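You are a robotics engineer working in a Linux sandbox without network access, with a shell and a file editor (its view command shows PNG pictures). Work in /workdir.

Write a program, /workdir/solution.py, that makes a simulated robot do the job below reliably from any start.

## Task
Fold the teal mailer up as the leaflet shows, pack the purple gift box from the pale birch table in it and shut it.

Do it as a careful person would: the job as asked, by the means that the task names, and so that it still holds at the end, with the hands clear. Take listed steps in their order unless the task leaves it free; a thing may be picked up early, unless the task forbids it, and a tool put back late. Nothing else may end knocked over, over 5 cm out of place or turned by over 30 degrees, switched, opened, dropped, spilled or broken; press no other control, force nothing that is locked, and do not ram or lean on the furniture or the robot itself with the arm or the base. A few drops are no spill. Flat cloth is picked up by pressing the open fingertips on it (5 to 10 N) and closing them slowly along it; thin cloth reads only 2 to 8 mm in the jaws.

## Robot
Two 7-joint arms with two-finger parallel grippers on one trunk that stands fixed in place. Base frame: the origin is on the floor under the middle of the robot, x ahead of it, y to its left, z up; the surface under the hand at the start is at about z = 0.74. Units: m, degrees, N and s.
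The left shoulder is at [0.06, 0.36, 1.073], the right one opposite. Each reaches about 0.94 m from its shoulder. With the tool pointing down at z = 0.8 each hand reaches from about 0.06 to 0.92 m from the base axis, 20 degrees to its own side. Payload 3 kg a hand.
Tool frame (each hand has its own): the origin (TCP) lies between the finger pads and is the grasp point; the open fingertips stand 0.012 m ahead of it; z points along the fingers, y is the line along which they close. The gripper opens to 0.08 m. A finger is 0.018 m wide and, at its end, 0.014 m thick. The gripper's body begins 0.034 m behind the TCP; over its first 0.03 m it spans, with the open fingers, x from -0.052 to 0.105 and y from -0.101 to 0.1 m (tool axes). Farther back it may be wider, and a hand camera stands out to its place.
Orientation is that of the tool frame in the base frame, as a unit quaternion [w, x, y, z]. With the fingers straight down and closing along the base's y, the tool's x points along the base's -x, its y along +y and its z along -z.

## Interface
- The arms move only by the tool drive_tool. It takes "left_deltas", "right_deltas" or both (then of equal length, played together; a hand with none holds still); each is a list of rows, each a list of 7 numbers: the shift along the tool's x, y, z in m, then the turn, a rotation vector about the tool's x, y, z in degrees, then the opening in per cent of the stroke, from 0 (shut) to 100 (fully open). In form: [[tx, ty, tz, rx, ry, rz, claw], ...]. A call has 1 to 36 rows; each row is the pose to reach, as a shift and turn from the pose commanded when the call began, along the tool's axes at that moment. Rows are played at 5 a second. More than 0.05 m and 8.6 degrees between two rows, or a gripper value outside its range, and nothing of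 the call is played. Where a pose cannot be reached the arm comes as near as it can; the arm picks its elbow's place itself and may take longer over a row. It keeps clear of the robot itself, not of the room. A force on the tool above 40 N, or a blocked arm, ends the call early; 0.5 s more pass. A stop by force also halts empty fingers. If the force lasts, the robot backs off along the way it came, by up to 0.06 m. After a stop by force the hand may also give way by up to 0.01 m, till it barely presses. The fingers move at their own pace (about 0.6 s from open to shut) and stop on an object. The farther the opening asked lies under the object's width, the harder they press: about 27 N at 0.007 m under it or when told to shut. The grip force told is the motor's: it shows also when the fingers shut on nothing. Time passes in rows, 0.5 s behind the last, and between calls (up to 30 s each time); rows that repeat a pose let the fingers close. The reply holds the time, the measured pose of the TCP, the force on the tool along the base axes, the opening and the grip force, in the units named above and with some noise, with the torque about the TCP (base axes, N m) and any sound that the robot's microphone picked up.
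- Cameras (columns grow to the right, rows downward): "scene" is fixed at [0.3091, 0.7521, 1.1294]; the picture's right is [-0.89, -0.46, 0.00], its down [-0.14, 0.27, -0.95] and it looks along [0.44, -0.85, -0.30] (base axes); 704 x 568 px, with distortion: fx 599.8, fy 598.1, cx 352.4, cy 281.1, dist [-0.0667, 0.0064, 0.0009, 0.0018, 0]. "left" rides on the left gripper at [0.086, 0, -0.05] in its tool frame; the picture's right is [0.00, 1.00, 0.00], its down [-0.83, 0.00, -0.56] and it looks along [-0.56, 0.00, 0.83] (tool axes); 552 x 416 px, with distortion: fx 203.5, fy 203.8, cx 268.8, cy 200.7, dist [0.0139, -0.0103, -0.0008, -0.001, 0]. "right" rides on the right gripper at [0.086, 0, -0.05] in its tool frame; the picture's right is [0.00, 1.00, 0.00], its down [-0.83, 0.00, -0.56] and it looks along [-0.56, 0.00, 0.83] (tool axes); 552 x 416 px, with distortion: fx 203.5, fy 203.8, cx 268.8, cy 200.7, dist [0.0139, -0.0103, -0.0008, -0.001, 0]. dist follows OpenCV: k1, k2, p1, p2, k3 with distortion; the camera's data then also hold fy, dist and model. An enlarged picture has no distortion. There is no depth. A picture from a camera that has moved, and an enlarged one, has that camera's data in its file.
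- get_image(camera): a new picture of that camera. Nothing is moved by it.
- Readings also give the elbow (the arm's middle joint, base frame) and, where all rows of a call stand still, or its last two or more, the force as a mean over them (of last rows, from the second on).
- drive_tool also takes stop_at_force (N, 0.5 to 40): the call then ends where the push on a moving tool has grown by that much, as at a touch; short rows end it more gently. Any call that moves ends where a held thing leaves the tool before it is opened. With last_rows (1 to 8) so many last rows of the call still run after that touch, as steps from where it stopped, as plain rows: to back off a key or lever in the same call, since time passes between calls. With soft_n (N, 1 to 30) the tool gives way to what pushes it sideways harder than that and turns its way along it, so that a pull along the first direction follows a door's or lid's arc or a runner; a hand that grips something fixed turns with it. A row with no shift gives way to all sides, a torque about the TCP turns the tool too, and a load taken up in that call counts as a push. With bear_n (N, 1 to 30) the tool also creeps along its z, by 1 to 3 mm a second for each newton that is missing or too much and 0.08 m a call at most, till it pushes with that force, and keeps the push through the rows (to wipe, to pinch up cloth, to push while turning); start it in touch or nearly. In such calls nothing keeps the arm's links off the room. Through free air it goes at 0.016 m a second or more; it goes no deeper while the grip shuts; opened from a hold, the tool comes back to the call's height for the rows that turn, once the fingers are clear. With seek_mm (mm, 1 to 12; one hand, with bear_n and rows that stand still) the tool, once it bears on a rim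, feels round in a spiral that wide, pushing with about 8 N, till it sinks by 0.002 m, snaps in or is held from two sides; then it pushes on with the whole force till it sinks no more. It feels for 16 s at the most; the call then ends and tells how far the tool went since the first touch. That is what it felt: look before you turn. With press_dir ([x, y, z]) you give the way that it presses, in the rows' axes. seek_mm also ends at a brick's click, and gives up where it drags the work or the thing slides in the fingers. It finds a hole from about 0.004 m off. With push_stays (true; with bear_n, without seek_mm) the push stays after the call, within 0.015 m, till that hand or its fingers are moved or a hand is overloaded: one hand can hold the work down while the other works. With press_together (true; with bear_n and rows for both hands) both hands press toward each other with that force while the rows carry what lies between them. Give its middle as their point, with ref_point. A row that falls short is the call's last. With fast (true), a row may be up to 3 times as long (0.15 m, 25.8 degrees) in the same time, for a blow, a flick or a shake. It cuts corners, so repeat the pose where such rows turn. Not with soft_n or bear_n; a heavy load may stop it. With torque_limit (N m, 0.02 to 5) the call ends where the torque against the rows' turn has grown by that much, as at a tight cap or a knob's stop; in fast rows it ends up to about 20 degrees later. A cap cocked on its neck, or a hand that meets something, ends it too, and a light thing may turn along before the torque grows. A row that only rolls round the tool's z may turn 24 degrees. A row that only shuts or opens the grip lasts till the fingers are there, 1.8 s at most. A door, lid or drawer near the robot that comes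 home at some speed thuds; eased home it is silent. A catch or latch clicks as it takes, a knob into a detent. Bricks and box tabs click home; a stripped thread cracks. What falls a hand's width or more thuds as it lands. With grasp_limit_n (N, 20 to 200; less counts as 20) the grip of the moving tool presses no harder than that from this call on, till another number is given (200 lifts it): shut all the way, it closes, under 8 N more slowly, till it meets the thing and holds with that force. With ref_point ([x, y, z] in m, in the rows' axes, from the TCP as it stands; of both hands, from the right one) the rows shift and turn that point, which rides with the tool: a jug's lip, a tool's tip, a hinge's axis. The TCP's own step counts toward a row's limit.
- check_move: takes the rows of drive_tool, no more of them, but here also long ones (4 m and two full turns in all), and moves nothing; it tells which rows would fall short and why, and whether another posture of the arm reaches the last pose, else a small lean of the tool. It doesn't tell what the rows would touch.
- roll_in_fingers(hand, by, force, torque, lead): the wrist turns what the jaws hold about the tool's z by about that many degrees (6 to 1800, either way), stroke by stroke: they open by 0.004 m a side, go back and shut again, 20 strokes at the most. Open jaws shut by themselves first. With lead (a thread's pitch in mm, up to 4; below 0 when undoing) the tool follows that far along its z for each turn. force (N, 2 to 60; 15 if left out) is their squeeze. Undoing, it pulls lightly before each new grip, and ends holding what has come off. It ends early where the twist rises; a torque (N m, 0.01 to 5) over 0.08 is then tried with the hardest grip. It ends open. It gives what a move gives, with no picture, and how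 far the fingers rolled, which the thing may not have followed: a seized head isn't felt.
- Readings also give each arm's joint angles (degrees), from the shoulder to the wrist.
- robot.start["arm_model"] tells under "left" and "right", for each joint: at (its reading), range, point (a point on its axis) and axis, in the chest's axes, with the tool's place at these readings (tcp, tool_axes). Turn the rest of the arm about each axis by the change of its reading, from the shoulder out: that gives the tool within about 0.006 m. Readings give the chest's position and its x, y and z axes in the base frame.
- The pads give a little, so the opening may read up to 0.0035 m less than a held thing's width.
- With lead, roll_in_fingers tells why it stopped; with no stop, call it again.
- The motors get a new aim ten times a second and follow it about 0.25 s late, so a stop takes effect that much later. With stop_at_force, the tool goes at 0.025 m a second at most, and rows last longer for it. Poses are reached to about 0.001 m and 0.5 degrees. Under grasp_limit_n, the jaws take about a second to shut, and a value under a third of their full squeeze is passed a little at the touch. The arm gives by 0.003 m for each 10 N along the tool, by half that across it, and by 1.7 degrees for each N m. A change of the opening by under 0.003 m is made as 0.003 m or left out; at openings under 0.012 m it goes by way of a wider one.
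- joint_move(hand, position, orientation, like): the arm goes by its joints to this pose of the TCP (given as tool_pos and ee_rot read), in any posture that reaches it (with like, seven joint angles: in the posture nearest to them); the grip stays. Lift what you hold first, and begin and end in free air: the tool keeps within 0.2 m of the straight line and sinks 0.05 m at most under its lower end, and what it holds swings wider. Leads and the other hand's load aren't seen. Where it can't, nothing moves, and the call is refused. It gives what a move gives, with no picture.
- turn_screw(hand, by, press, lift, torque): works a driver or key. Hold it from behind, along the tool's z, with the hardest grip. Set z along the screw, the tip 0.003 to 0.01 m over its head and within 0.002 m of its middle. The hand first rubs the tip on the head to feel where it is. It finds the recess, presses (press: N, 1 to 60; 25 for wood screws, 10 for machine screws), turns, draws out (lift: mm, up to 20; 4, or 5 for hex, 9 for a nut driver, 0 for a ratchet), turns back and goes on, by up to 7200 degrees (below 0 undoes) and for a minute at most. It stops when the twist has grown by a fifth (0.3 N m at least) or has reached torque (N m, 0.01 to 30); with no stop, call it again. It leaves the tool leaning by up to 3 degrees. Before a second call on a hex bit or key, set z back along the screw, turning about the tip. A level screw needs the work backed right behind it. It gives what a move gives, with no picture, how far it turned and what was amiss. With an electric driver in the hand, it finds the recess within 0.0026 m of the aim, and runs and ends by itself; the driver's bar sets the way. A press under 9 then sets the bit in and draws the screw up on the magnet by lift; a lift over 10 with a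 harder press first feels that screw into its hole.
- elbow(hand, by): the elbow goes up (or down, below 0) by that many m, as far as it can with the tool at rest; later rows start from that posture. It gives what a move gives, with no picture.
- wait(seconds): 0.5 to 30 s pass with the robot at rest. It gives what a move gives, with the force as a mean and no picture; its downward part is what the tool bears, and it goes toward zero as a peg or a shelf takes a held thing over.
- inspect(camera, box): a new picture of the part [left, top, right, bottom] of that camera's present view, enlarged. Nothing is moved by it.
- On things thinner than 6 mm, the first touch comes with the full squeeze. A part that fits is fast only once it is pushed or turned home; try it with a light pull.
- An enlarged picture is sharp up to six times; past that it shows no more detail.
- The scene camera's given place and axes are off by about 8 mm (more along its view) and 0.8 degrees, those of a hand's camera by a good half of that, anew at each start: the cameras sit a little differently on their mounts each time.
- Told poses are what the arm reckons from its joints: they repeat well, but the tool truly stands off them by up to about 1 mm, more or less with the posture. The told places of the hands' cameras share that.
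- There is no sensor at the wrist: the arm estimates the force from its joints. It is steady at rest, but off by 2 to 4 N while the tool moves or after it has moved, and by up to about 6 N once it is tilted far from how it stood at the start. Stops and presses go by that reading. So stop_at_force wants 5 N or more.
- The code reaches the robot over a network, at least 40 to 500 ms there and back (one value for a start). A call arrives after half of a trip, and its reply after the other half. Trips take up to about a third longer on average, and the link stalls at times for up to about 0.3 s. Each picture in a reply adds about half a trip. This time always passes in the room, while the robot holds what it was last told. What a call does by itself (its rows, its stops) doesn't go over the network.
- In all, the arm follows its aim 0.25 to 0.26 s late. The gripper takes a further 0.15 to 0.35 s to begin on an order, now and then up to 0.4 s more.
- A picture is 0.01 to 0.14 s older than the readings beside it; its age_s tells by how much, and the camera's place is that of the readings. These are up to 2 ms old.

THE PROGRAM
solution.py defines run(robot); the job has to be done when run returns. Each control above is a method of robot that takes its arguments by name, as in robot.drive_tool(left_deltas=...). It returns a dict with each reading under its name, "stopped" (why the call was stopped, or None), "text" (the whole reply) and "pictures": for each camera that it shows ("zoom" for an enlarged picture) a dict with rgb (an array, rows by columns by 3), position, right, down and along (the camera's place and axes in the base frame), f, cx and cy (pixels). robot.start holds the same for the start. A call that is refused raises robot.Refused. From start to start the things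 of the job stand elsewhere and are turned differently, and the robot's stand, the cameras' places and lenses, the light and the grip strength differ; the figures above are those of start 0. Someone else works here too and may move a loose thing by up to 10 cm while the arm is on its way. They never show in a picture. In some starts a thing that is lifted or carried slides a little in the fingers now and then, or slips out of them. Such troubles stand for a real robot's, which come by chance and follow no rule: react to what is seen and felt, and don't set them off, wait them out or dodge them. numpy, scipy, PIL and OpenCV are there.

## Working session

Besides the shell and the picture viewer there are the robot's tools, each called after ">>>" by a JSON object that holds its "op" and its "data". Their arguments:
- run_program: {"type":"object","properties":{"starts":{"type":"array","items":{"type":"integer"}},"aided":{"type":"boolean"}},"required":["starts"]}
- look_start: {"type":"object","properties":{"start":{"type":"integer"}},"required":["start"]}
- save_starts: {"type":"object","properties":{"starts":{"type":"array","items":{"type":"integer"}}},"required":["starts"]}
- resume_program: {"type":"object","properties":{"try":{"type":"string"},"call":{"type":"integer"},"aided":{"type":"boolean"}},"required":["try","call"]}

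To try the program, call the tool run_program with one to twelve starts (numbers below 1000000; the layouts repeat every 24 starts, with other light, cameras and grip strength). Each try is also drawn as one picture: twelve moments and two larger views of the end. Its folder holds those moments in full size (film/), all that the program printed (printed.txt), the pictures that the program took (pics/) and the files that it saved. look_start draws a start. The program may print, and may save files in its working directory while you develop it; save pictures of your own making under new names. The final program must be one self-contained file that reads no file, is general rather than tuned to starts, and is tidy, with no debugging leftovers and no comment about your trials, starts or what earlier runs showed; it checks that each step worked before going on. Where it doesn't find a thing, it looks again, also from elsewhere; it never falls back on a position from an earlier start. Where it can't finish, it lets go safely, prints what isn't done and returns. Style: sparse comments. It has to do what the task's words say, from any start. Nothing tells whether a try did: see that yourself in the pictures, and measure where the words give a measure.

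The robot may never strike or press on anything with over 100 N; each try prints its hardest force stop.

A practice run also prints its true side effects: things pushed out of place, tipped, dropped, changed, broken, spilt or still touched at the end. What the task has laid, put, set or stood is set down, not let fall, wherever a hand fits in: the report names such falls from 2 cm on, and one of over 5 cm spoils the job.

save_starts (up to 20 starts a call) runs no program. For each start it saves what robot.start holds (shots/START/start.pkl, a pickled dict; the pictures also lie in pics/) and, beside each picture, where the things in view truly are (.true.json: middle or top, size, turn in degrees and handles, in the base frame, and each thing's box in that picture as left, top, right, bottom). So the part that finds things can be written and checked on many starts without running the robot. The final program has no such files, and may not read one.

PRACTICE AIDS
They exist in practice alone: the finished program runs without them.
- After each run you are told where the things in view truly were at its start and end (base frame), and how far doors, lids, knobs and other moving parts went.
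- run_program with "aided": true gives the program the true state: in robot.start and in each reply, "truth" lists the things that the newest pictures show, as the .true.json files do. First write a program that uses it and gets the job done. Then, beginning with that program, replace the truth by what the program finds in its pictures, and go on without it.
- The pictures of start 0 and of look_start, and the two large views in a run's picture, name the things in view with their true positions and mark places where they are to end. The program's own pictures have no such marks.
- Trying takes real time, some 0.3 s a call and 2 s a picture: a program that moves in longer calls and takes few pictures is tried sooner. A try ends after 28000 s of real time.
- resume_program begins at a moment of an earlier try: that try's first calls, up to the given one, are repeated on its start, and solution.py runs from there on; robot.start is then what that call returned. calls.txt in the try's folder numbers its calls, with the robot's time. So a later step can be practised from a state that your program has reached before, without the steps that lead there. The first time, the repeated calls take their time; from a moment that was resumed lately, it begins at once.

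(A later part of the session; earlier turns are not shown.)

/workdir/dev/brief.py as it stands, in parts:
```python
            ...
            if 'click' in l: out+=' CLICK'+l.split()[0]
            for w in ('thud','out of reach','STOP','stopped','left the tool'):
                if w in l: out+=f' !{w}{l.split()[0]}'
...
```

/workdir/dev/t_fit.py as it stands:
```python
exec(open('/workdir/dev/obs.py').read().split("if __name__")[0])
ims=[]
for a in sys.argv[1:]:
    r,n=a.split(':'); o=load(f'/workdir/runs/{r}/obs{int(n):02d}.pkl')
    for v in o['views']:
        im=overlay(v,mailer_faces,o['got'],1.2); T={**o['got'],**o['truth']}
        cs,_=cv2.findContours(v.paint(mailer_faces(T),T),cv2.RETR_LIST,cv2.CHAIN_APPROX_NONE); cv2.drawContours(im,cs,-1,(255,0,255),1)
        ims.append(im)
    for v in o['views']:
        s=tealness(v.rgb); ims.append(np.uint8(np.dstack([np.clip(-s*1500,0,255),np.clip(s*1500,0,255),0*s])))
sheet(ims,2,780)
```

```bash
cd /workdir; sed -i 's/^def abbr(k): .*/def abbr(k): return "".join(w[0] for w in k.split()) if " " in k else k[:3]/' dev/tail.py; sed -i "s/for w in ('thud','out of reach','STOP','stopped','left the tool')/for w in ('thud','out of reach','passed its limit','blocked','crack')/" dev/brief.py; python3 dev/brief.py 068; grep -h probe runs/068*/log.txt | cut -c10-150
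```

```text
#### 068_start10 Setback while trying to fold the right wing: stopped in row 13 (left hand): the force on the tool passed its limit at 40 N (the readings are from after the stop); the commanded pose is now the measured one | Setback while trying to fold the left wing and the tuck flap: stopped in row 17 (right hand): the force on the tool passed its limit at 50 N (the readings are from after the stop); the commanded pose is now the measured one | Done 313 707.3
 [survey01  (6.3,1.0,0.3) ]
put the gift box aside @5: <g02 -3,3,6> <g03 -3,2,0> <g04 -2,2,0> [05 0.94 (3.3,-2.9,0.3) ]
bring the blank to the @25: [06 0.93 (-3.8,4.7,0.3) ] [07 0.94 (-3.9,2.0,0.1) ] [08 0.95 (0.6,-1.0,-0.7) ] [calibrate09 0.95 (0.2,1.3,-0.4) ]
bring the blank to the @63: [10 0.97 (-0.2,1.0,-0.1) ]
raise the front wall @69: [11 0.96 (-0.1,1.2,-0.3) fr=83/85]
raise the back wall @79: [12 0.95 (0.6,0.4,0.3) ba=76/73 li=-21/-15]
move the mailer @93: [13 0.95 (-0.2,-1.1,-0.2) ]
fold the left ears @100: [14 0.96 (-1.3,-0.4,-0.1) lfe=85/85 lbe=84/97]
fold the right ears @115: [15 0.96 (0.3,-0.6,-0.1) rfe=85/84 rbe=82/90]
move the mailer @131: [16 0.95 (1.1,-0.8,-0.0) ]
raise the right side @138: [17 0.95 (0.7,-1.0,-0.1) ro=40/42]
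lock the right side @147: CLICK#159 [18 0.95 (1.0,-1.0,0.0) li=-24/-27 rfe=89/89 rbe=89/89 ro=89/90 rt=90/89 ri=90/89] Fmax=19
move the mailer @169: [19 0.95 (1.5,-0.6,0.4) ]
raise the left side @178: [20 0.95 (1.5,0.0,0.4) lo=41/42]
lock the left side @188: CLICK#198 [21 0.94 (1.5,-0.2,-0.4) li=88/89 lbe=89/89 lo=89/88 lt=91/89] Fmax=19
move the mailer @208: [22 0.95 (2.9,0.2,-0.0) lfe=89/89]
bend the wings @217: [23 0.95 (4.1,-0.1,0.0) lw=22/25 rw=22/27]
fold the right wing @227: !passed its limit#233 [24 0.95 (1.5,-0.4,-0.3) rw=91/89]
fold the left wing and @245: [25 0.93 (4.6,0.1,-0.1) tu=69/66 lw=104/60] !passed its limit#267 [26 0.94 (1.4,0.2,-0.3) li=92/89 tu=70/71 lw=103/107 lt=87/89]
pack the gift box @276: <g27 -1,2,-1> [28 0.94 (1.0,-0.8,0.0) tu=55/53] <g29 1,-1,-1>
shut the lid @296: [30 0.93 (0.6,-0.8,-0.7) ]
#### 068_start2 Done 309 730.1
 [survey01  (1.3,-6.6,-0.1) ]
put the gift box aside @5: <g02 2,-5,0> <g03 -2,2,-1> <g04 -2,-3,0> [05 0.95 (-2.2,-1.6,-0.2) ]
bring the blank to the @21: [06 0.95 (-2.9,-2.7,-0.2) ] [07 0.96 (-4.3,-2.7,-0.9) ] [08 0.96 (-4.6,-2.8,-0.0) ] [09 0.96 (-4.2,-3.5,-0.7) ] [10 0.96 (-5.0,-3.6,-0.3) ] [11 0.96 (-4.9,-3.9,0.3) ] [calibrate12 0.96 (0.1,0.4,0.5) ]
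bring the blank to the @75: [13 0.97 (-0.7,0.2,-0.1) ]
raise the front wall @81: [14 0.96 (-0.5,0.3,-0.3) fr=83/85]
raise the back wall @91: [15 0.95 (-0.7,0.1,0.5) ba=76/74 li=-22/-17]
move the mailer @105: [16 0.95 (-0.7,-0.3,0.2) ]
fold the left ears @112: [17 0.96 (-1.6,-0.5,0.1) lfe=85/85 lbe=83/92]
fold the right ears @127: [18 0.96 (-0.4,0.3,0.1) rfe=86/84 rbe=83/98]
move the mailer @142: [19 0.96 (-0.1,-0.6,-0.1) ]
raise the right side @149: [20 0.96 (0.2,-0.1,-0.1) ro=40/42]
lock the right side @157: CLICK#169 [21 0.95 (0.4,-0.3,0.4) li=-26/-28 rfe=89/89 rbe=89/89 ro=89/89 rt=90/89 ri=89/89] Fmax=21
move the mailer @179: [22 0.95 (0.1,-0.2,0.3) ]
raise the left side @188: [23 0.95 (0.4,0.4,0.4) lo=40/42]
lock the left side @197: CLICK#213 [24 0.95 (0.5,0.3,-0.1) li=88/89 lbe=89/89 lo=89/90 lt=91/89] Fmax=20
move the mailer @223: [25 0.95 (1.4,-0.0,-0.0) lfe=89/89]
bend the wings @232: [26 0.96 (1.0,-0.3,0.2) lw=21/23 rw=22/24]
fold the right wing @241: [27 0.95 (0.6,-0.2,-0.5) rw=95/92]
fold the left wing and @254: [28 0.94 (0.6,0.0,-0.2) tu=69/67 lw=104/102]
pack the gift box @275: <g29 -2,-1,-0> [30 0.93 (1.3,-0.0,0.0) tu=55/54] <g31 -1,-3,1>
shut the lid @295: [32 0.92 (0.6,-0.5,0.2) ]
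#### 068_start3 Done 302 678.1
 [survey01  (-8.0,-4.3,-0.3) ]
put the gift box aside @5: <g02 2,1,-0> <g03 1,-0,-0> <g04 1,-2,0> [05 0.96 (-2.5,-3.4,-0.1) ]
bring the blank to the @21: [06 0.96 (-2.4,-4.3,-0.2) ] [07 0.96 (-2.4,-3.5,0.6) ] [08 0.95 (-8.3,3.6,-0.7) ] [09 0.95 (-7.4,4.5,-0.9) ] [calibrate10 0.95 (-0.2,-0.4,-0.2) ]
bring the blank to the @63: [11 0.97 (-1.0,0.1,0.1) ]
raise the front wall @69: [12 0.97 (-0.3,-0.6,-0.2) fr=83/86]
raise the back wall @79: [13 0.95 (-0.8,-0.6,0.4) ba=77/75 li=-23/-19]
move the mailer @93: [14 0.96 (-1.3,-0.5,0.0) ]
fold the left ears @100: [15 0.95 (-2.3,-0.6,0.2) lfe=86/85 lbe=83/92]
fold the right ears @115: [16 0.96 (-0.5,-1.2,0.2) rfe=86/84 rbe=81/91]
move the mailer @130: [17 0.95 (-0.7,-1.3,0.1) ]
raise the right side @137: [18 0.95 (-0.5,-1.6,0.0) ro=40/41]
lock the right side @146: CLICK#163 [19 0.95 (-0.1,-1.7,-0.0) li=-26/-29 rfe=89/89 rbe=89/89 ro=89/90 rt=89/89 ri=90/89] Fmax=25
move the mailer @173: [20 0.94 (0.1,-1.2,0.4) ]
raise the left side @182: [21 0.95 (0.2,-0.2,0.4) lo=41/42]
lock the left side @192: CLICK#206 [22 0.94 (2.6,-1.3,-0.6) li=84/89 lfe=89/89 lbe=89/89 lo=89/89 lt=95/89] Fmax=25
move the mailer @216: [23 0.94 (2.0,-1.4,0.2) ]
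bend the wings @225: [24 0.95 (2.6,-1.5,0.5) lw=21/23 rw=22/26]
fold the right wing @234: [25 0.94 (1.8,-1.0,0.1) rw=94/90]
fold the left wing and @247: [26 0.93 (0.2,-1.3,-0.1) tu=69/68 lw=104/101]
pack the gift box @268: <g27 0,1,0> [28 0.93 (0.6,-0.6,-0.2) tu=55/55] <g29 -1,0,-1>
shut the lid @288: [30 0.92 (-0.3,-1.3,0.1) ]
#### 068_start4 Done 293 671.7
 [survey01  (-3.7,-2.7,0.4) ]
put the gift box aside @5: <g02 2,-2,-1> <g03 1,-2,-1> <g04 0,-2,-1> [05 0.95 (-5.0,3.1,0.3) ]
bring the blank to the @21: [06 0.96 (-5.4,3.0,0.4) ] [07 0.95 (-5.0,3.3,0.4) ] [08 0.95 (-4.9,4.3,0.4) ] [09 0.95 (-0.0,-2.5,-0.2) ] [calibrate10 0.95 (-0.4,1.3,0.4) ]
raise the front wall @63: [11 0.97 (-0.5,0.5,-0.0) fr=84/86]
raise the back wall @73: [12 0.95 (-0.1,0.6,0.5) ba=76/75 li=-22/-18]
move the mailer @87: [13 0.96 (-0.6,-0.0,0.1) ]
fold the left ears @94: [14 0.95 (-2.9,0.3,0.1) lfe=84/85 lbe=84/91]
fold the right ears @109: [15 0.96 (1.1,0.0,0.0) rfe=86/84 rbe=81/86]
move the mailer @124: [16 0.96 (-0.1,0.0,-0.2) ]
raise the right side @131: [17 0.95 (0.3,0.7,-0.2) ro=40/42]
lock the right side @139: CLICK#158 [18 0.95 (1.0,0.5,0.3) li=-26/-28 rfe=89/89 rbe=89/89 ro=89/90 rt=87/89 ri=92/89] Fmax=21
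move the mailer @168: [19 0.95 (1.5,0.3,0.1) ]
raise the left side @177: [20 0.95 (1.0,1.0,0.1) lo=40/42]
lock the left side @186: CLICK#197 [21 0.95 (0.7,1.4,0.0) li=89/89 lfe=89/89 lbe=89/89 lo=89/90 lt=90/89] Fmax=19
move the mailer @207: [22 0.95 (2.0,0.5,-0.1) ]
bend the wings @216: [23 0.95 (2.1,0.2,-0.3) lw=22/23 rw=22/23]
fold the right wing @225: [24 0.95 (1.3,0.7,-0.0) rw=94/91]
fold the left wing and @238: [25 0.93 (1.2,0.4,0.4) tu=69/67 lw=104/103]
pack the gift box @259: <g26 -1,2,-1> [27 0.94 (2.0,0.4,-0.4) tu=55/54] <g28 2,2,-2>
shut the lid @279: [29 0.91 (1.1,-0.3,0.0) ]
r z=0.026 o=0.013  F=[ 0.1  2.3 -0.5] z=0.0260 w=0.0132 o/t/i=89.0/79.3/92.1 end=(-11.0,3.5) fr=88.2 ba=83.7
r z=0.026 o=0.008  F=[-0.1 -0.8  0.5] z=0.0257 w=0.0079 o/t/i=90.3/80.3/98.6 end=(-5.5,2.8) fr=87.7 ba=83.4
r z=0.012 o=0.008 CLICK F=[-2.7 -5.5 18.5] z=0.0192 w=0.0089 o/t/i=90.5/89.5/89.6 end=(-5.4,2.0) fr=87.5 ba=83.9
l z=0.026 o=0.013  F=[-0.3 -0.6 -0.3] z=0.0258 w=0.0135 o/t/i=89.4/86.2/92.8 end=(-5.4,2.4) fr=89.9 ba=87.9
l z=0.026 o=0.008  F=[-0.1 -2.1 -0.6] z=0.0262 w=0.0073 o/t/i=89.4/86.8/93.3 end=(-4.6,2.3) fr=89.9 ba=87.9
l z=0.012 o=0.008 CLICK F=[-3.2 -0.3 19.2] z=0.0192 w=0.0076 o/t/i=89.9/90.4/88.6 end=(-5.5,2.0) fr=89.9 ba=89.2
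r z=0.026 o=0.013  F=[ 0.5 -0.9  0.5] z=0.0264 w=0.0132 o/t/i=88.9/79.2/90.5 end=(-12.3,3.8) fr=87.1 ba=83.2
r z=0.026 o=0.008  F=[ 0.  -3.   0.1] z=0.0261 w=0.0081 o/t/i=90.5/79.4/99.5 end=(-5.5,2.8) fr=86.5 ba=83.2
r z=0.012 o=0.008 CLICK F=[-1.1 -6.4 19.9] z=0.0191 w=0.0087 o/t/i=90.6/89.7/89.4 end=(-5.4,2.0) fr=86.3 ba=83.9
l z=0.026 o=0.013  F=[ 1.2  1.4 -2.3] z=0.0266 w=0.0132 o/t/i=89.4/74.4/102.0 end=(-7.2,3.4) fr=89.9 ba=87.9
l z=0.026 o=0.008  F=[ 1.  -1.8 -3.8] z=0.0269 w=0.009 o/t/i=89.5/74.7/103.2 end=(-6.1,3.3) fr=89.9 ba=87.9
l z=0.012 o=0.008  F=[-0.5 -1.9 17.7] z=0.0201 w=0.0084 o/t/i=89.4/74.8/103.0 end=(-6.2,3.3) fr=89.9 ba=87.9
l z=0.012 o=0  F=[-2.7  0.6 19.4] z=0.0201 w=0.0063 o/t/i=89.6/78.2/102.3 end=(-4.2,3.0) fr=89.9 ba=87.9
l z=0.012 o=0.0095  F=[ 2.2 -0.4 -1.6] z=0.0198 w=0.0087 o/t/i=89.4/82.8/96.2 end=(-5.4,2.7) fr=89.9 ba=87.9
l z=0.026 o=0.013 CLICK F=[ 1.5 -0.6 -4.7] z=0.0267 w=0.0126 o/t/i=89.4/90.6/88.4 end=(-5.4,2.0) fr=89.9 ba=89.0
r z=0.026 o=0.013  F=[0.2 2.5 1.2] z=0.0262 w=0.0124 o/t/i=89.1/77.4/95.6 end=(-9.8,3.5) fr=88.9 ba=82.9
r z=0.026 o=0.008  F=[-0.9 -1.2  1.1] z=0.0263 w=0.0077 o/t/i=90.4/73.3/104.5 end=(-6.2,3.3) fr=88.5 ba=83.5
r z=0.012 o=0.008  F=[-3.7 -6.5 23.6] z=0.0206 w=0.0084 o/t/i=90.3/74.2/103.7 end=(-6.1,3.3) fr=88.2 ba=83.7
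r z=0.012 o=0  F=[-1.6 -6.6 23.2] z=0.0204 w=0.0062 o/t/i=90.3/78.2/102.4 end=(-4.2,2.9) fr=88.4 ba=84.0
r z=0.012 o=0.0095  F=[-0.2  0.1  1.6] z=0.0205 w=0.0084 o/t/i=89.4/78.8/100.1 end=(-5.4,3.0) fr=88.5 ba=84.0
r z=0.026 o=0.013 CLICK F=[0.1 0.8 0.3] z=0.0263 w=0.0124 o/t/i=89.3/89.2/89.8 end=(-5.4,2.1) fr=88.5 ba=84.5
l z=0.026 o=0.013  F=[-0.7 -1.6  0.9] z=0.0262 w=0.013 o/t/i=89.0/77.3/94.7 end=(-10.5,3.6) fr=89.1 ba=87.9
l z=0.026 o=0.008  F=[-2.5  2.1  0.6] z=0.0264 w=0.009 o/t/i=90.5/73.1/103.3 end=(-7.2,3.4) fr=89.1 ba=87.9
l z=0.012 o=0.008  F=[-2.9  6.  23.6] z=0.0205 w=0.009 o/t/i=90.5/73.2/103.5 end=(-7.0,3.4) fr=89.1 ba=87.9
l z=0.012 o=0  F=[-3.   8.2 21.4] z=0.0204 w=0.0065 o/t/i=90.4/78.3/102.2 end=(-4.2,2.9) fr=89.1 ba=88.0
l z=0.012 o=0.0095 CLICK F=[-1.3  5.3 19.1] z=0.0193 w=0.0093 o/t/i=90.7/96.0/84.1 end=(-4.6,1.5) fr=89.1 ba=88.2
r z=0.026 o=0.013  F=[-4.1  2.3  4.9] z=0.0283 w=0.0141 o/t/i=88.9/89.4/76.8 end=(-14.9,3.6) fr=88.1 ba=86.7
r z=0.026 o=0.008  F=[ 0.3  0.2 -2. ] z=0.0263 w=0.0087 o/t/i=89.4/73.9/104.0 end=(-6.1,3.4) fr=87.2 ba=83.2
r z=0.012 o=0.008  F=[-3.7 -1.6 19.8] z=0.0205 w=0.0089 o/t/i=89.8/75.2/102.5 end=(-6.3,3.3) fr=87.1 ba=83.4
r z=0.012 o=0  F=[-5.8 -4.5 19.5] z=0.0201 w=0.0065 o/t/i=90.0/80.0/100.5 end=(-4.3,2.8) fr=87.2 ba=83.5
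r z=0.012 o=0.0095  F=[ 0.   1.6 -2.1] z=0.0201 w=0.0087 o/t/i=89.4/82.0/97.0 end=(-5.4,2.7) fr=87.5 ba=83.4
r z=0.026 o=0.013  F=[-1.6 -0.1 -1.4] z=0.0257 w=0.0127 o/t/i=89.3/87.6/91.4 end=(-5.4,2.3) fr=87.4 ba=83.5
r z=0.026 o=0 CLICK F=[-2.3 -1.7 -1.6] z=0.0257 w=0.0065 o/t/i=90.0/88.0/92.6 end=(-4.2,2.2) fr=87.5 ba=83.8
l z=0.026 o=0.013  F=[ 1.4  4.  -1.7] z=0.0265 w=0.0133 o/t/i=90.3/77.2/91.9 end=(-12.7,3.8) fr=89.2 ba=87.9
l z=0.026 o=0.008  F=[ 1.1  4.2 -2.3] z=0.0263 w=0.0074 o/t/i=90.5/78.2/101.2 end=(-5.1,2.9) fr=89.2 ba=87.9
l z=0.012 o=0.008 CLICK F=[-3.9  8.4 16.7] z=0.0195 w=0.0078 o/t/i=90.5/89.6/89.6 end=(-5.3,2.0) fr=89.2 ba=88.0
```

```bash
cd /workdir; grep -E '^#(22[89]|23[0-4]|26[0-9]) ' runs/068_start10/log.txt | cut -c1-330 | sed 's/; the commanded.*//'; grep 'look obs2[3-5]' runs/068_start10/log.txt | cut -c1-110; python3 dev/t_fit.py 068_start10:23 068_start10:25
```

```text
#228 t=524.6 drive n=18 l p=[0.5623 0.1298 0.759 ] F=[0.1, 0.8, -0.6] w=0.0178 g=0.1 q=[-34  58  56 118 -71  48  68] 
#229 t=526.1 drive n=5 l p=[0.5633 0.13   0.7542] F=[-3.5, 3.1, 9.8] w=0.0178 g=0.1 q=[-33  58  56 118 -71  48  68] 
#230 t=532.7 drive n=30 r p=[ 0.6644 -0.0523  0.8208] F=[-2.5, -0.2, 1.1] w=0.0337 g=0.0 q=[-37  79  63 100   6  36  94] 
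#231 t=533.6 drive n=1 r p=[ 0.6646 -0.0323  0.8213] F=[-0.4, -0.4, 0.6] w=0.0337 g=0.0 q=[-35  80  63  99   7  35  94] 
#232 t=537.4 drive n=16 r p=[0.644  0.0066 0.8277] F=[-1.1, -2.3, 0.2] w=0.0337 g=0.0 q=[-32  79  64 102   8  30  95] 
#233 t=540.4 drive n=16 r p=[0.6484 0.0348 0.8274] F=[-0.6, -0.9, 0.4] w=0.004 g=27.3 q=[-28  81  64  98   7  30  96] stopped in row 13 (left hand): the force on the tool passed its limit at 40 N (the readings are from after the stop)
#234 t=542.2 drive n=6 l p=[0.564  0.13   0.7543] F=[-0.5, 2.1, 9.6] w=0.0178 g=0.2 q=[-33  58  56 118 -71  48  68] r p=[0.6482 0.0347 0.8278] F=[-0.9, -1.2, 0.4] w=0.0158 g=0.8 q=[-28  81  64  98   7  30  96] 
#260 t=607.9 drive n=17 l p=[0.622  0.2299 0.8285] F=[-0.5, 0.0, -1.3] w=0.0485 g=0.0 q=[-65  75  65 118  -1  39  73] 
#261 t=613.6 drive n=25 l p=[0.57   0.3496 1.0398] F=[0.1, -0.4, -0.4] w=0.0799 g=0.1 q=[-93  71 103 132 -60  68 -21] r p=[ 0.5699 -0.1499  1.0402] F=[-0.5, 1.0, 0.4] w=0.0799 g=0.0 q=[-65  74 102 127 -71  70   4] 
#267 t=620.0 drive n=18 r p=[0.5759 0.0702 0.811 ] F=[-0.1, 0.1, 4.8] w=0.0175 g=0.1 q=[-12  70  66  96 -74  64  76] stopped in row 17 (right hand): the force on the tool passed its limit at 50 N (the readings are from after the stop)
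#268 t=622.2 drive n=6 l p=[0.5696 0.3493 1.0401] F=[0.8, 0.0, -0.3] w=0.0799 g=0.1 q=[-93  71 103 132 -60  68 -21] r p=[0.5758 0.0705 0.813 ] F=[-1.0, -0.8, 5.0] w=0.0294 g=0.1 q=[-12  69  66  96 -75  63  77] 
#269 t=623.8 drive n=5 r p=[0.5725 0.0689 0.861 ] F=[0.4, -1.1, -1.4] w=0.0294 g=0.1 q=[-14  66  70  97 -70  67  75] 
   look obs23 0.95 true=(0.581,0.1,-90.0) err=(4.1,-0.1,0.0) lfe=89/89 lbe=89/89 lw=22/25 lo=89/88 lt=91/89 li
   look obs24 0.95 true=(0.585,0.104,-92.0) err=(1.5,-0.4,-0.3) lfe=89/89 lbe=89/89 lw=22/25 lo=89/88 lt=91/89
   look obs25 0.93 true=(0.587,0.098,-89.0) err=(4.6,0.1,-0.1) tu=69/66 lfe=89/89 lbe=89/89 lw=104/60 lo=89/88
```

View /workdir/tmp/m.png

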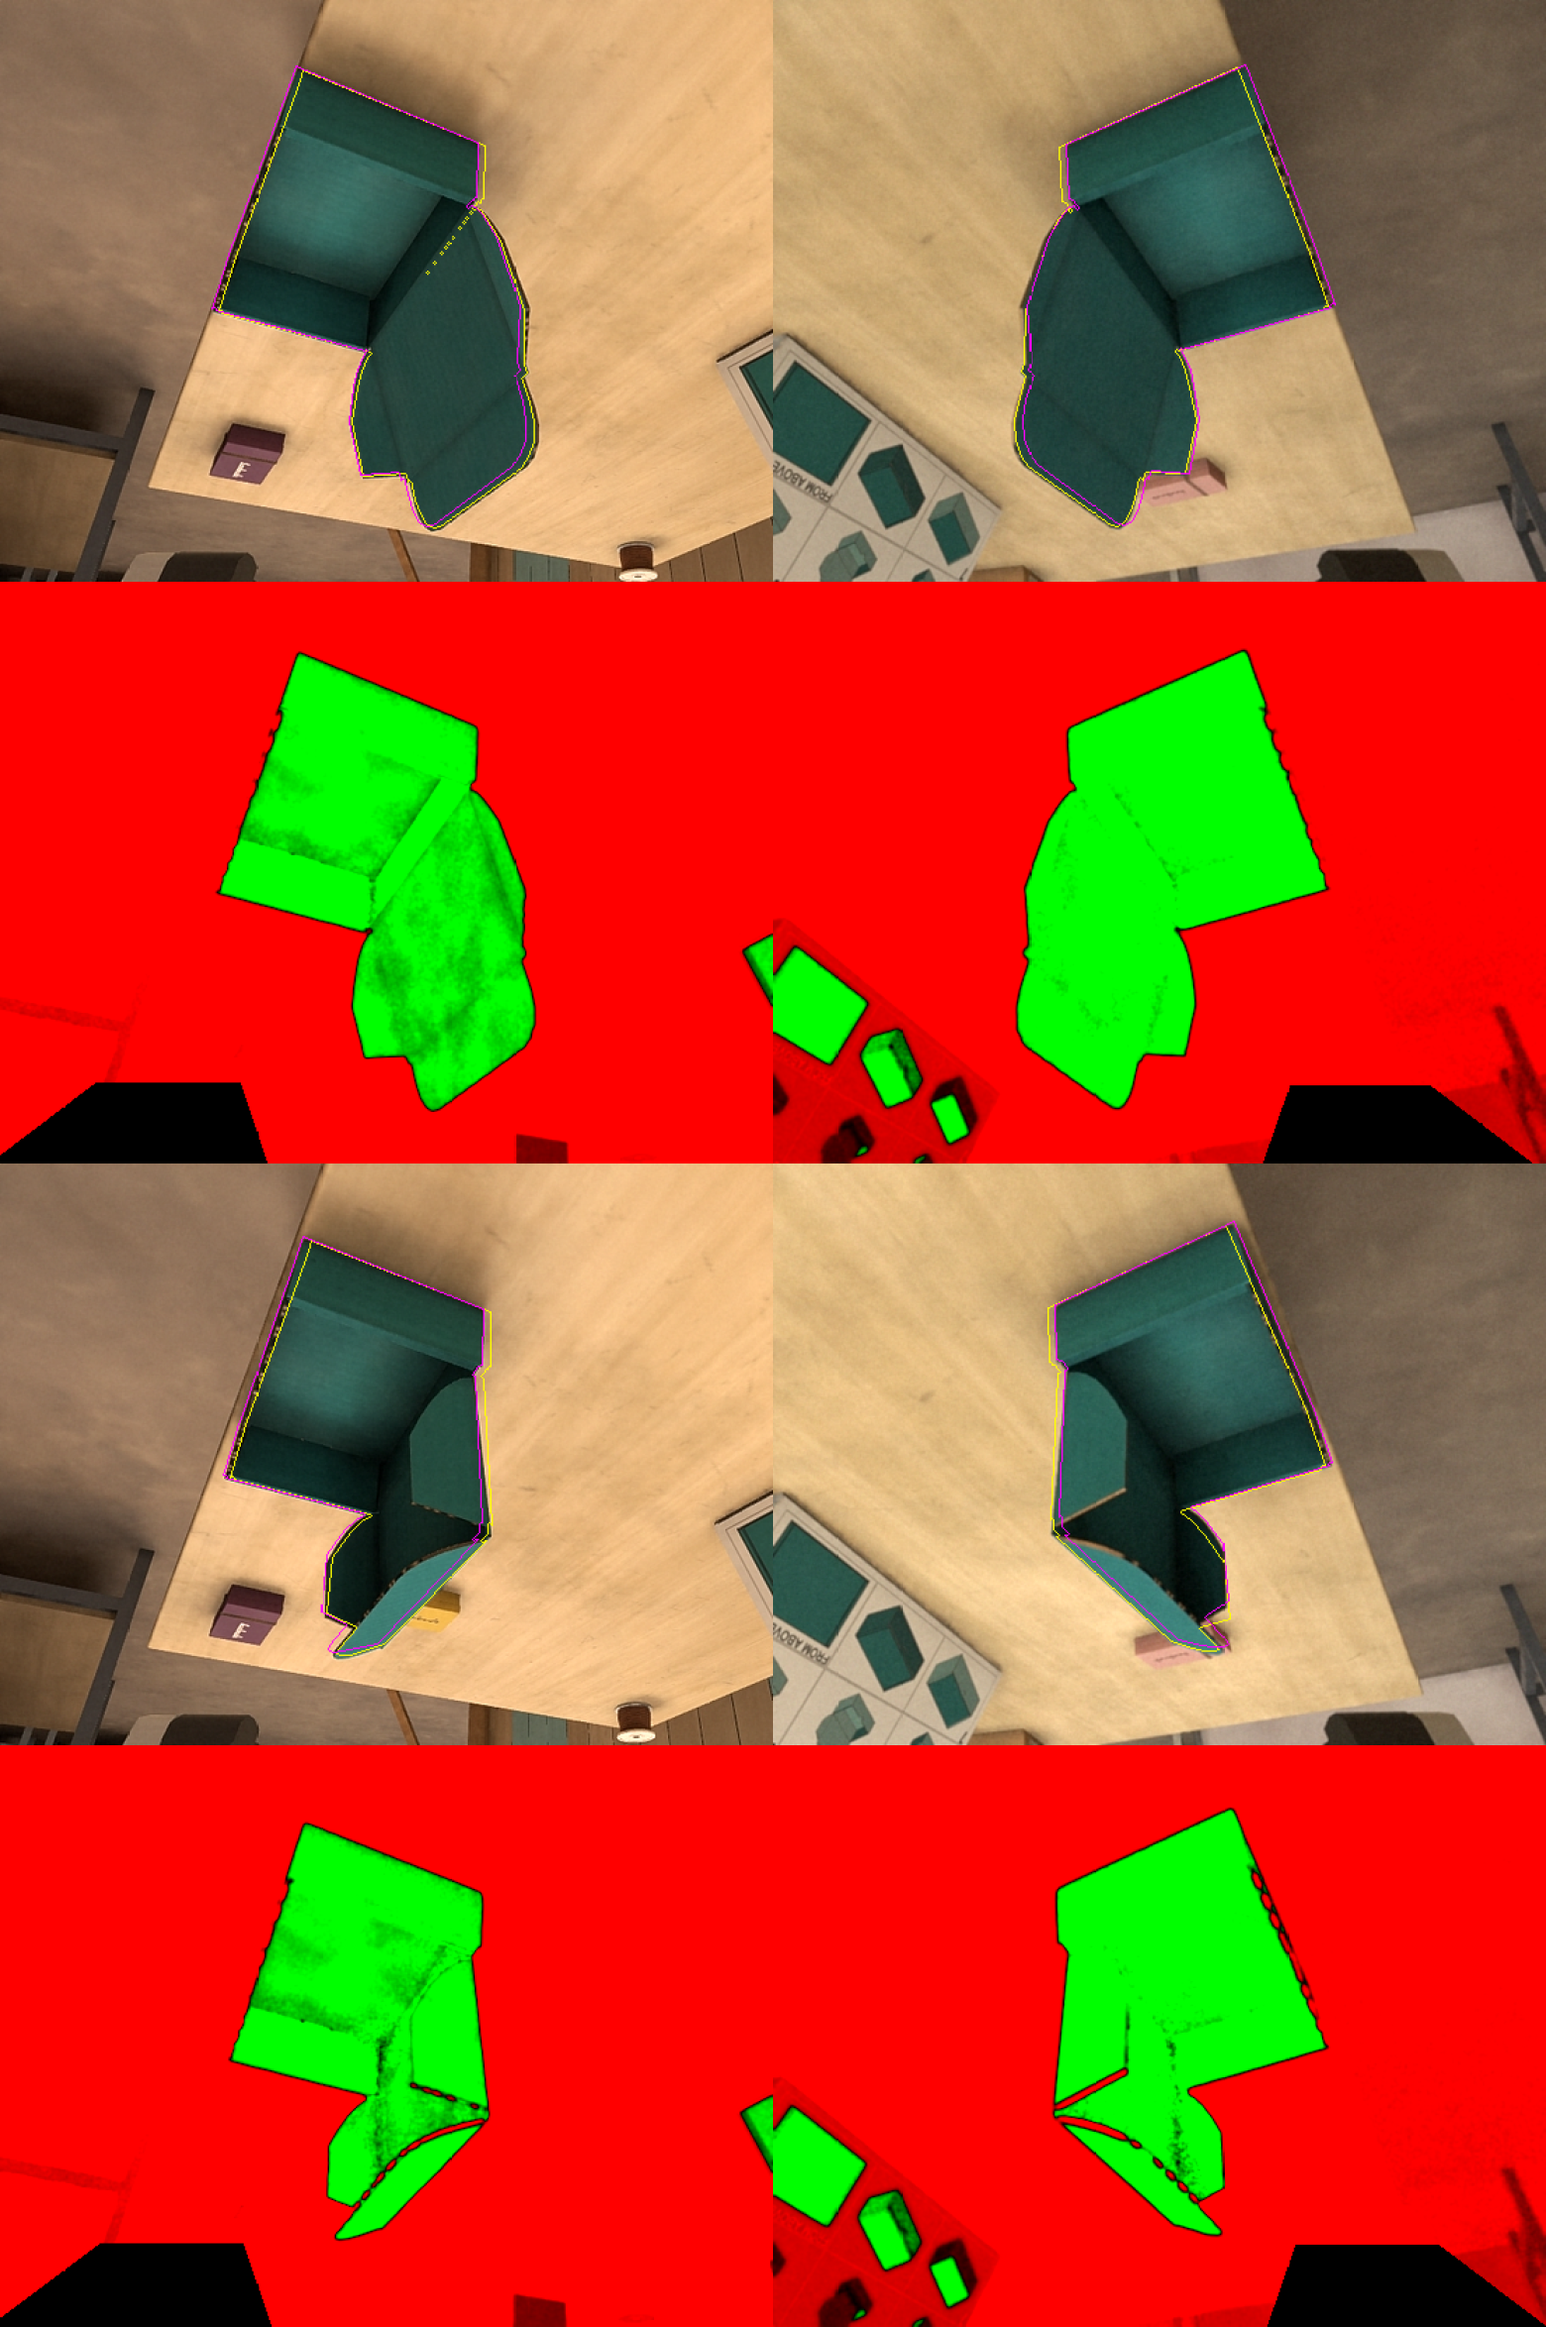

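```bash
cd /workdir; wc -l src/*.py; cat build.sh; cat src/a_motion.py
```

```text
  207 src/a_motion.py
  328 src/b_vision.py
  622 src/c_job.py
 1157 total
#!/bin/sh
# build.sh [extra dev files]: without arguments the final program
cd /workdir; { cat src/a_motion.py; printf '\n\n'; cat src/b_vision.py; printf '\n\n'; cat src/c_job.py; for f in "$@"; do cat dev/$f.py; done; } > solution.py; python3 -c "compile(open('solution.py').read(),'s','exec')"
"""Fold the teal mailer, pack the purple gift box in it and shut the lid.

The mailer's frame has its origin under the middle of the base, y towards the lid and z up.
A pose is (TCP position, tool axes, opening). Lengths are in metres, angles in degrees.
"""
import re
from contextlib import suppress
from functools import partial

import cv2
import numpy as np
from scipy.spatial.transform import Rotation

TABLE = 0.74
X, Y, Z = np.eye(3)
HANDS = {-1: "left", 1: "right"}
TIP, HALF_FINGER, FINGER = 0.012, 0.009, 0.0135
INNER_TIP = np.array([-HALF_FINGER, 0, TIP])
OUTER_TIP = np.array([HALF_FINGER, 0, TIP])
HEEL = np.array([-0.052, 0, -0.046])
SHOULDERS = {"left": np.array([0.06, 0.36, 1.073]), "right": np.array([0.06, -0.36, 1.073])}
ELBOW_OUT = [-83, 51, 98, 137, -57, 68, 50]
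TRAVEL_Z = TABLE + 0.24
SET_TIME = 7


class Setback(Exception):
    """A move did not go as planned; the step may be tried again."""


class Unfinished(Exception):
    """The job cannot be completed."""


def sin(angle):
    return np.sin(np.radians(angle))


def cos(angle):
    return np.cos(np.radians(angle))


def wrap(angle, period=360):
    return (angle + period / 2) % period - period / 2


def norm(vector):
    return float(np.linalg.norm(vector))


def vec(*parts):
    return np.array(parts, float)


def turn(vector):
    return Rotation.from_rotvec(np.radians(vector)).as_matrix()


def swing(first, second, angle):
    return first * cos(angle) + second * sin(angle)


def axes(fingers, camera_side):
    z = fingers / norm(fingers)
    x = camera_side - z * (camera_side @ z)
    x = x / norm(x)
    return np.column_stack([x, np.cross(z, x), z])


def leaning(side, angle):
    """Fingers down, with the wrist and the camera tipped towards the given side."""
    side = side / norm(side)
    return axes(-swing(Z, side, angle), side)


def touching(point, tool, part, opening=0.0):
    """The pose that puts a part of the hand at a point."""
    return point - tool @ part, tool, opening


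def standing(point, tool, opening=0.0):
    """The pose that puts the lowest edge of the fingertips at a point."""
    return touching(point, tool, Z * TIP - vec(HALF_FINGER, FINGER, 0) * np.sign(tool[2].round(2)), opening)


def shifted(pose, by, opening=None):
    return pose[0] + by, pose[1], pose[2] if opening is None else opening


def stretch(hand, pose):
    """How far the wrist is from the shoulder in a pose."""
    fingers = pose[1][:, 2]
    wrist = pose[0] - fingers * 0.21 - SHOULDERS[hand]
    return np.hypot(wrist @ fingers, norm(np.cross(wrist, fingers)) - 0.088)


def within_reach(hand, pose):
    return stretch(hand, pose) < 0.7


class Frame:
    def __init__(self, x, y, yaw):
        self.origin, self.yaw, self.axes = vec(x, y, TABLE), yaw, turn(Z * yaw)

    def point(self, local):
        return self.origin + local @ self.axes.T

    def local(self, point):
        return (point - self.origin) @ self.axes

    def pose(self, local):
        return self.point(local[0]), self.axes @ local[1], local[2]

    def child(self, x, y, yaw):
        return Frame(*self.point(vec(x, y, 0))[:2], self.yaw + yaw)


class Arms:
    """Keeps each hand's aim apart from the pose that the robot has as commanded, which a stop resets."""

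    def __init__(self, robot):
        self.robot, self.reply = robot, robot.start
        self.aim = {hand: self.measured(hand) for hand in HANDS.values()}
        self.commanded, self.posture = dict(self.aim), {}

    def measured(self, hand):
        w, x, y, z = self.reply[hand + "_ee_rot"]
        return vec(*self.reply[hand + "_tool_pos"]), Rotation.from_quat([x, y, z, w]).as_matrix(), self.opening(hand)

    def opening(self, hand):
        return self.reply[hand + "_width"]

    def gripping(self, hand):
        return self.reply[hand + "_finger_force"] > 8

    def force(self, hand):
        return vec(*self.reply[hand + "_wrist_force"])

    def _rows(self, hand, way, step, twist):
        rows, (start, tool, _) = [], self.commanded[hand]
        for end, end_tool, opening in way:
            spin = np.degrees(Rotation.from_matrix(tool.T @ end_tool).as_rotvec())
            count = max(1, int(np.ceil(max(norm(end - start) / step, norm(spin) / twist) - 1e-6)))
            rows += [(start + (end - start) * t, tool @ turn(spin * t), opening) for t in np.arange(1, count + 1) / count]
            start, tool = end, end_tool
        return rows

    def _deltas(self, hand, rows):
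        start, tool, _ = self.commanded[hand]
        return [[*(tool.T @ (p - start)).tolist(), *np.degrees(Rotation.from_matrix(tool.T @ r).as_rotvec()).tolist(),
                 float(np.clip(opening / 0.0008, 0, 100))] for p, r, opening in rows]

    def move(self, ways, step=0.04, twist=8.0, carrying=False, **options):
        """Take each hand through its poses; tells whether a click was heard."""
        restore = {hand: [pose] for hand, pose in self.aim.items() if pose is not self.commanded[hand]}
        rows = {hand: self._rows(hand, way, step, twist) for hand, way in {**restore, **ways}.items()}
        count, clicked = max(map(len, rows.values())), False
        rows = {hand: r + r[-1:] * (count - len(r)) for hand, r in rows.items()}
        for first in range(0, count, 36):
            part = {hand: r[first:first + 36] for hand, r in rows.items()}
            self.reply = self.robot.drive_tool(**{hand + "_deltas": self._deltas(hand, r) for hand, r in part.items()}, **options)
            clicked |= "click" in self.reply["text"]
            stopped = self.reply["stopped"] or ("out of reach" if "out of reach" in self.reply["text"] else None)
            if stopped:
                self.posture = {}
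                self.commanded = {hand: shifted(self.measured(hand), 0, 0.0 if self.gripping(hand) else None) for hand in self.aim}
                self.aim.update({hand: self.commanded[hand] for hand in ways})
                slip = re.search(r"row (\d+).*left the tool", stopped)
                if carrying or not slip:
                    raise Setback(stopped)
                played = min(first + int(slip[1]), count - 1)
                return self.move({hand: r[played:] for hand, r in rows.items()}, step, twist, **options) or clicked
            for hand, r in part.items():
                self.aim[hand] = self.commanded[hand] = r[-1]
        return clicked

    def go(self, hand, *way, **options):
        return self.move({hand: way}, **options)

    def over_to(self, hand, pose):
        """The way to a pose by the travelling height, slowing down at its end."""
        here = self.aim[hand]
        above = [shifted(p, Z * max(0, TRAVEL_Z - p[0][2])) for p in (here, pose)]
        return [*above, above[1], shifted(pose, Z * 0.012), shifted(pose, Z * 0.003), pose]

    def grip(self, hand, opening, **options):
        self.go(hand, *[shifted(self.aim[hand], 0, opening)] * 6, **options)

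    def pause(self, seconds):
        self.reply = self.robot.wait(seconds=seconds)

    def settle(self, hand, pose):
        """Reach a pose with the elbow out, so that the arms keep clear of each other."""
        x, y, z, w = Rotation.from_matrix(pose[1]).as_quat()
        self.reply = self.robot.joint_move(hand=hand, position=pose[0].tolist(), orientation=[w, x, y, z], like=ELBOW_OUT)
        self.aim[hand] = self.commanded[hand] = pose[0], pose[1], self.aim[hand][2]
        self.posture[hand] = vec(*self.reply[hand + "_joint angles"])

    def retire(self, poses):
        try:
            self.move({hand: self.over_to(hand, pose)[:2] + [pose] for hand, pose in poses.items()})
        except Setback:
            if min(self.aim[hand][0][2] for hand in poses) < TRAVEL_Z - 0.02:
                raise
        for hand, pose in poses.items():
            if hand not in self.posture or np.abs(self.reply[hand + "_joint angles"] - self.posture[hand]).max() > 15:
                self.settle(hand, pose)
```

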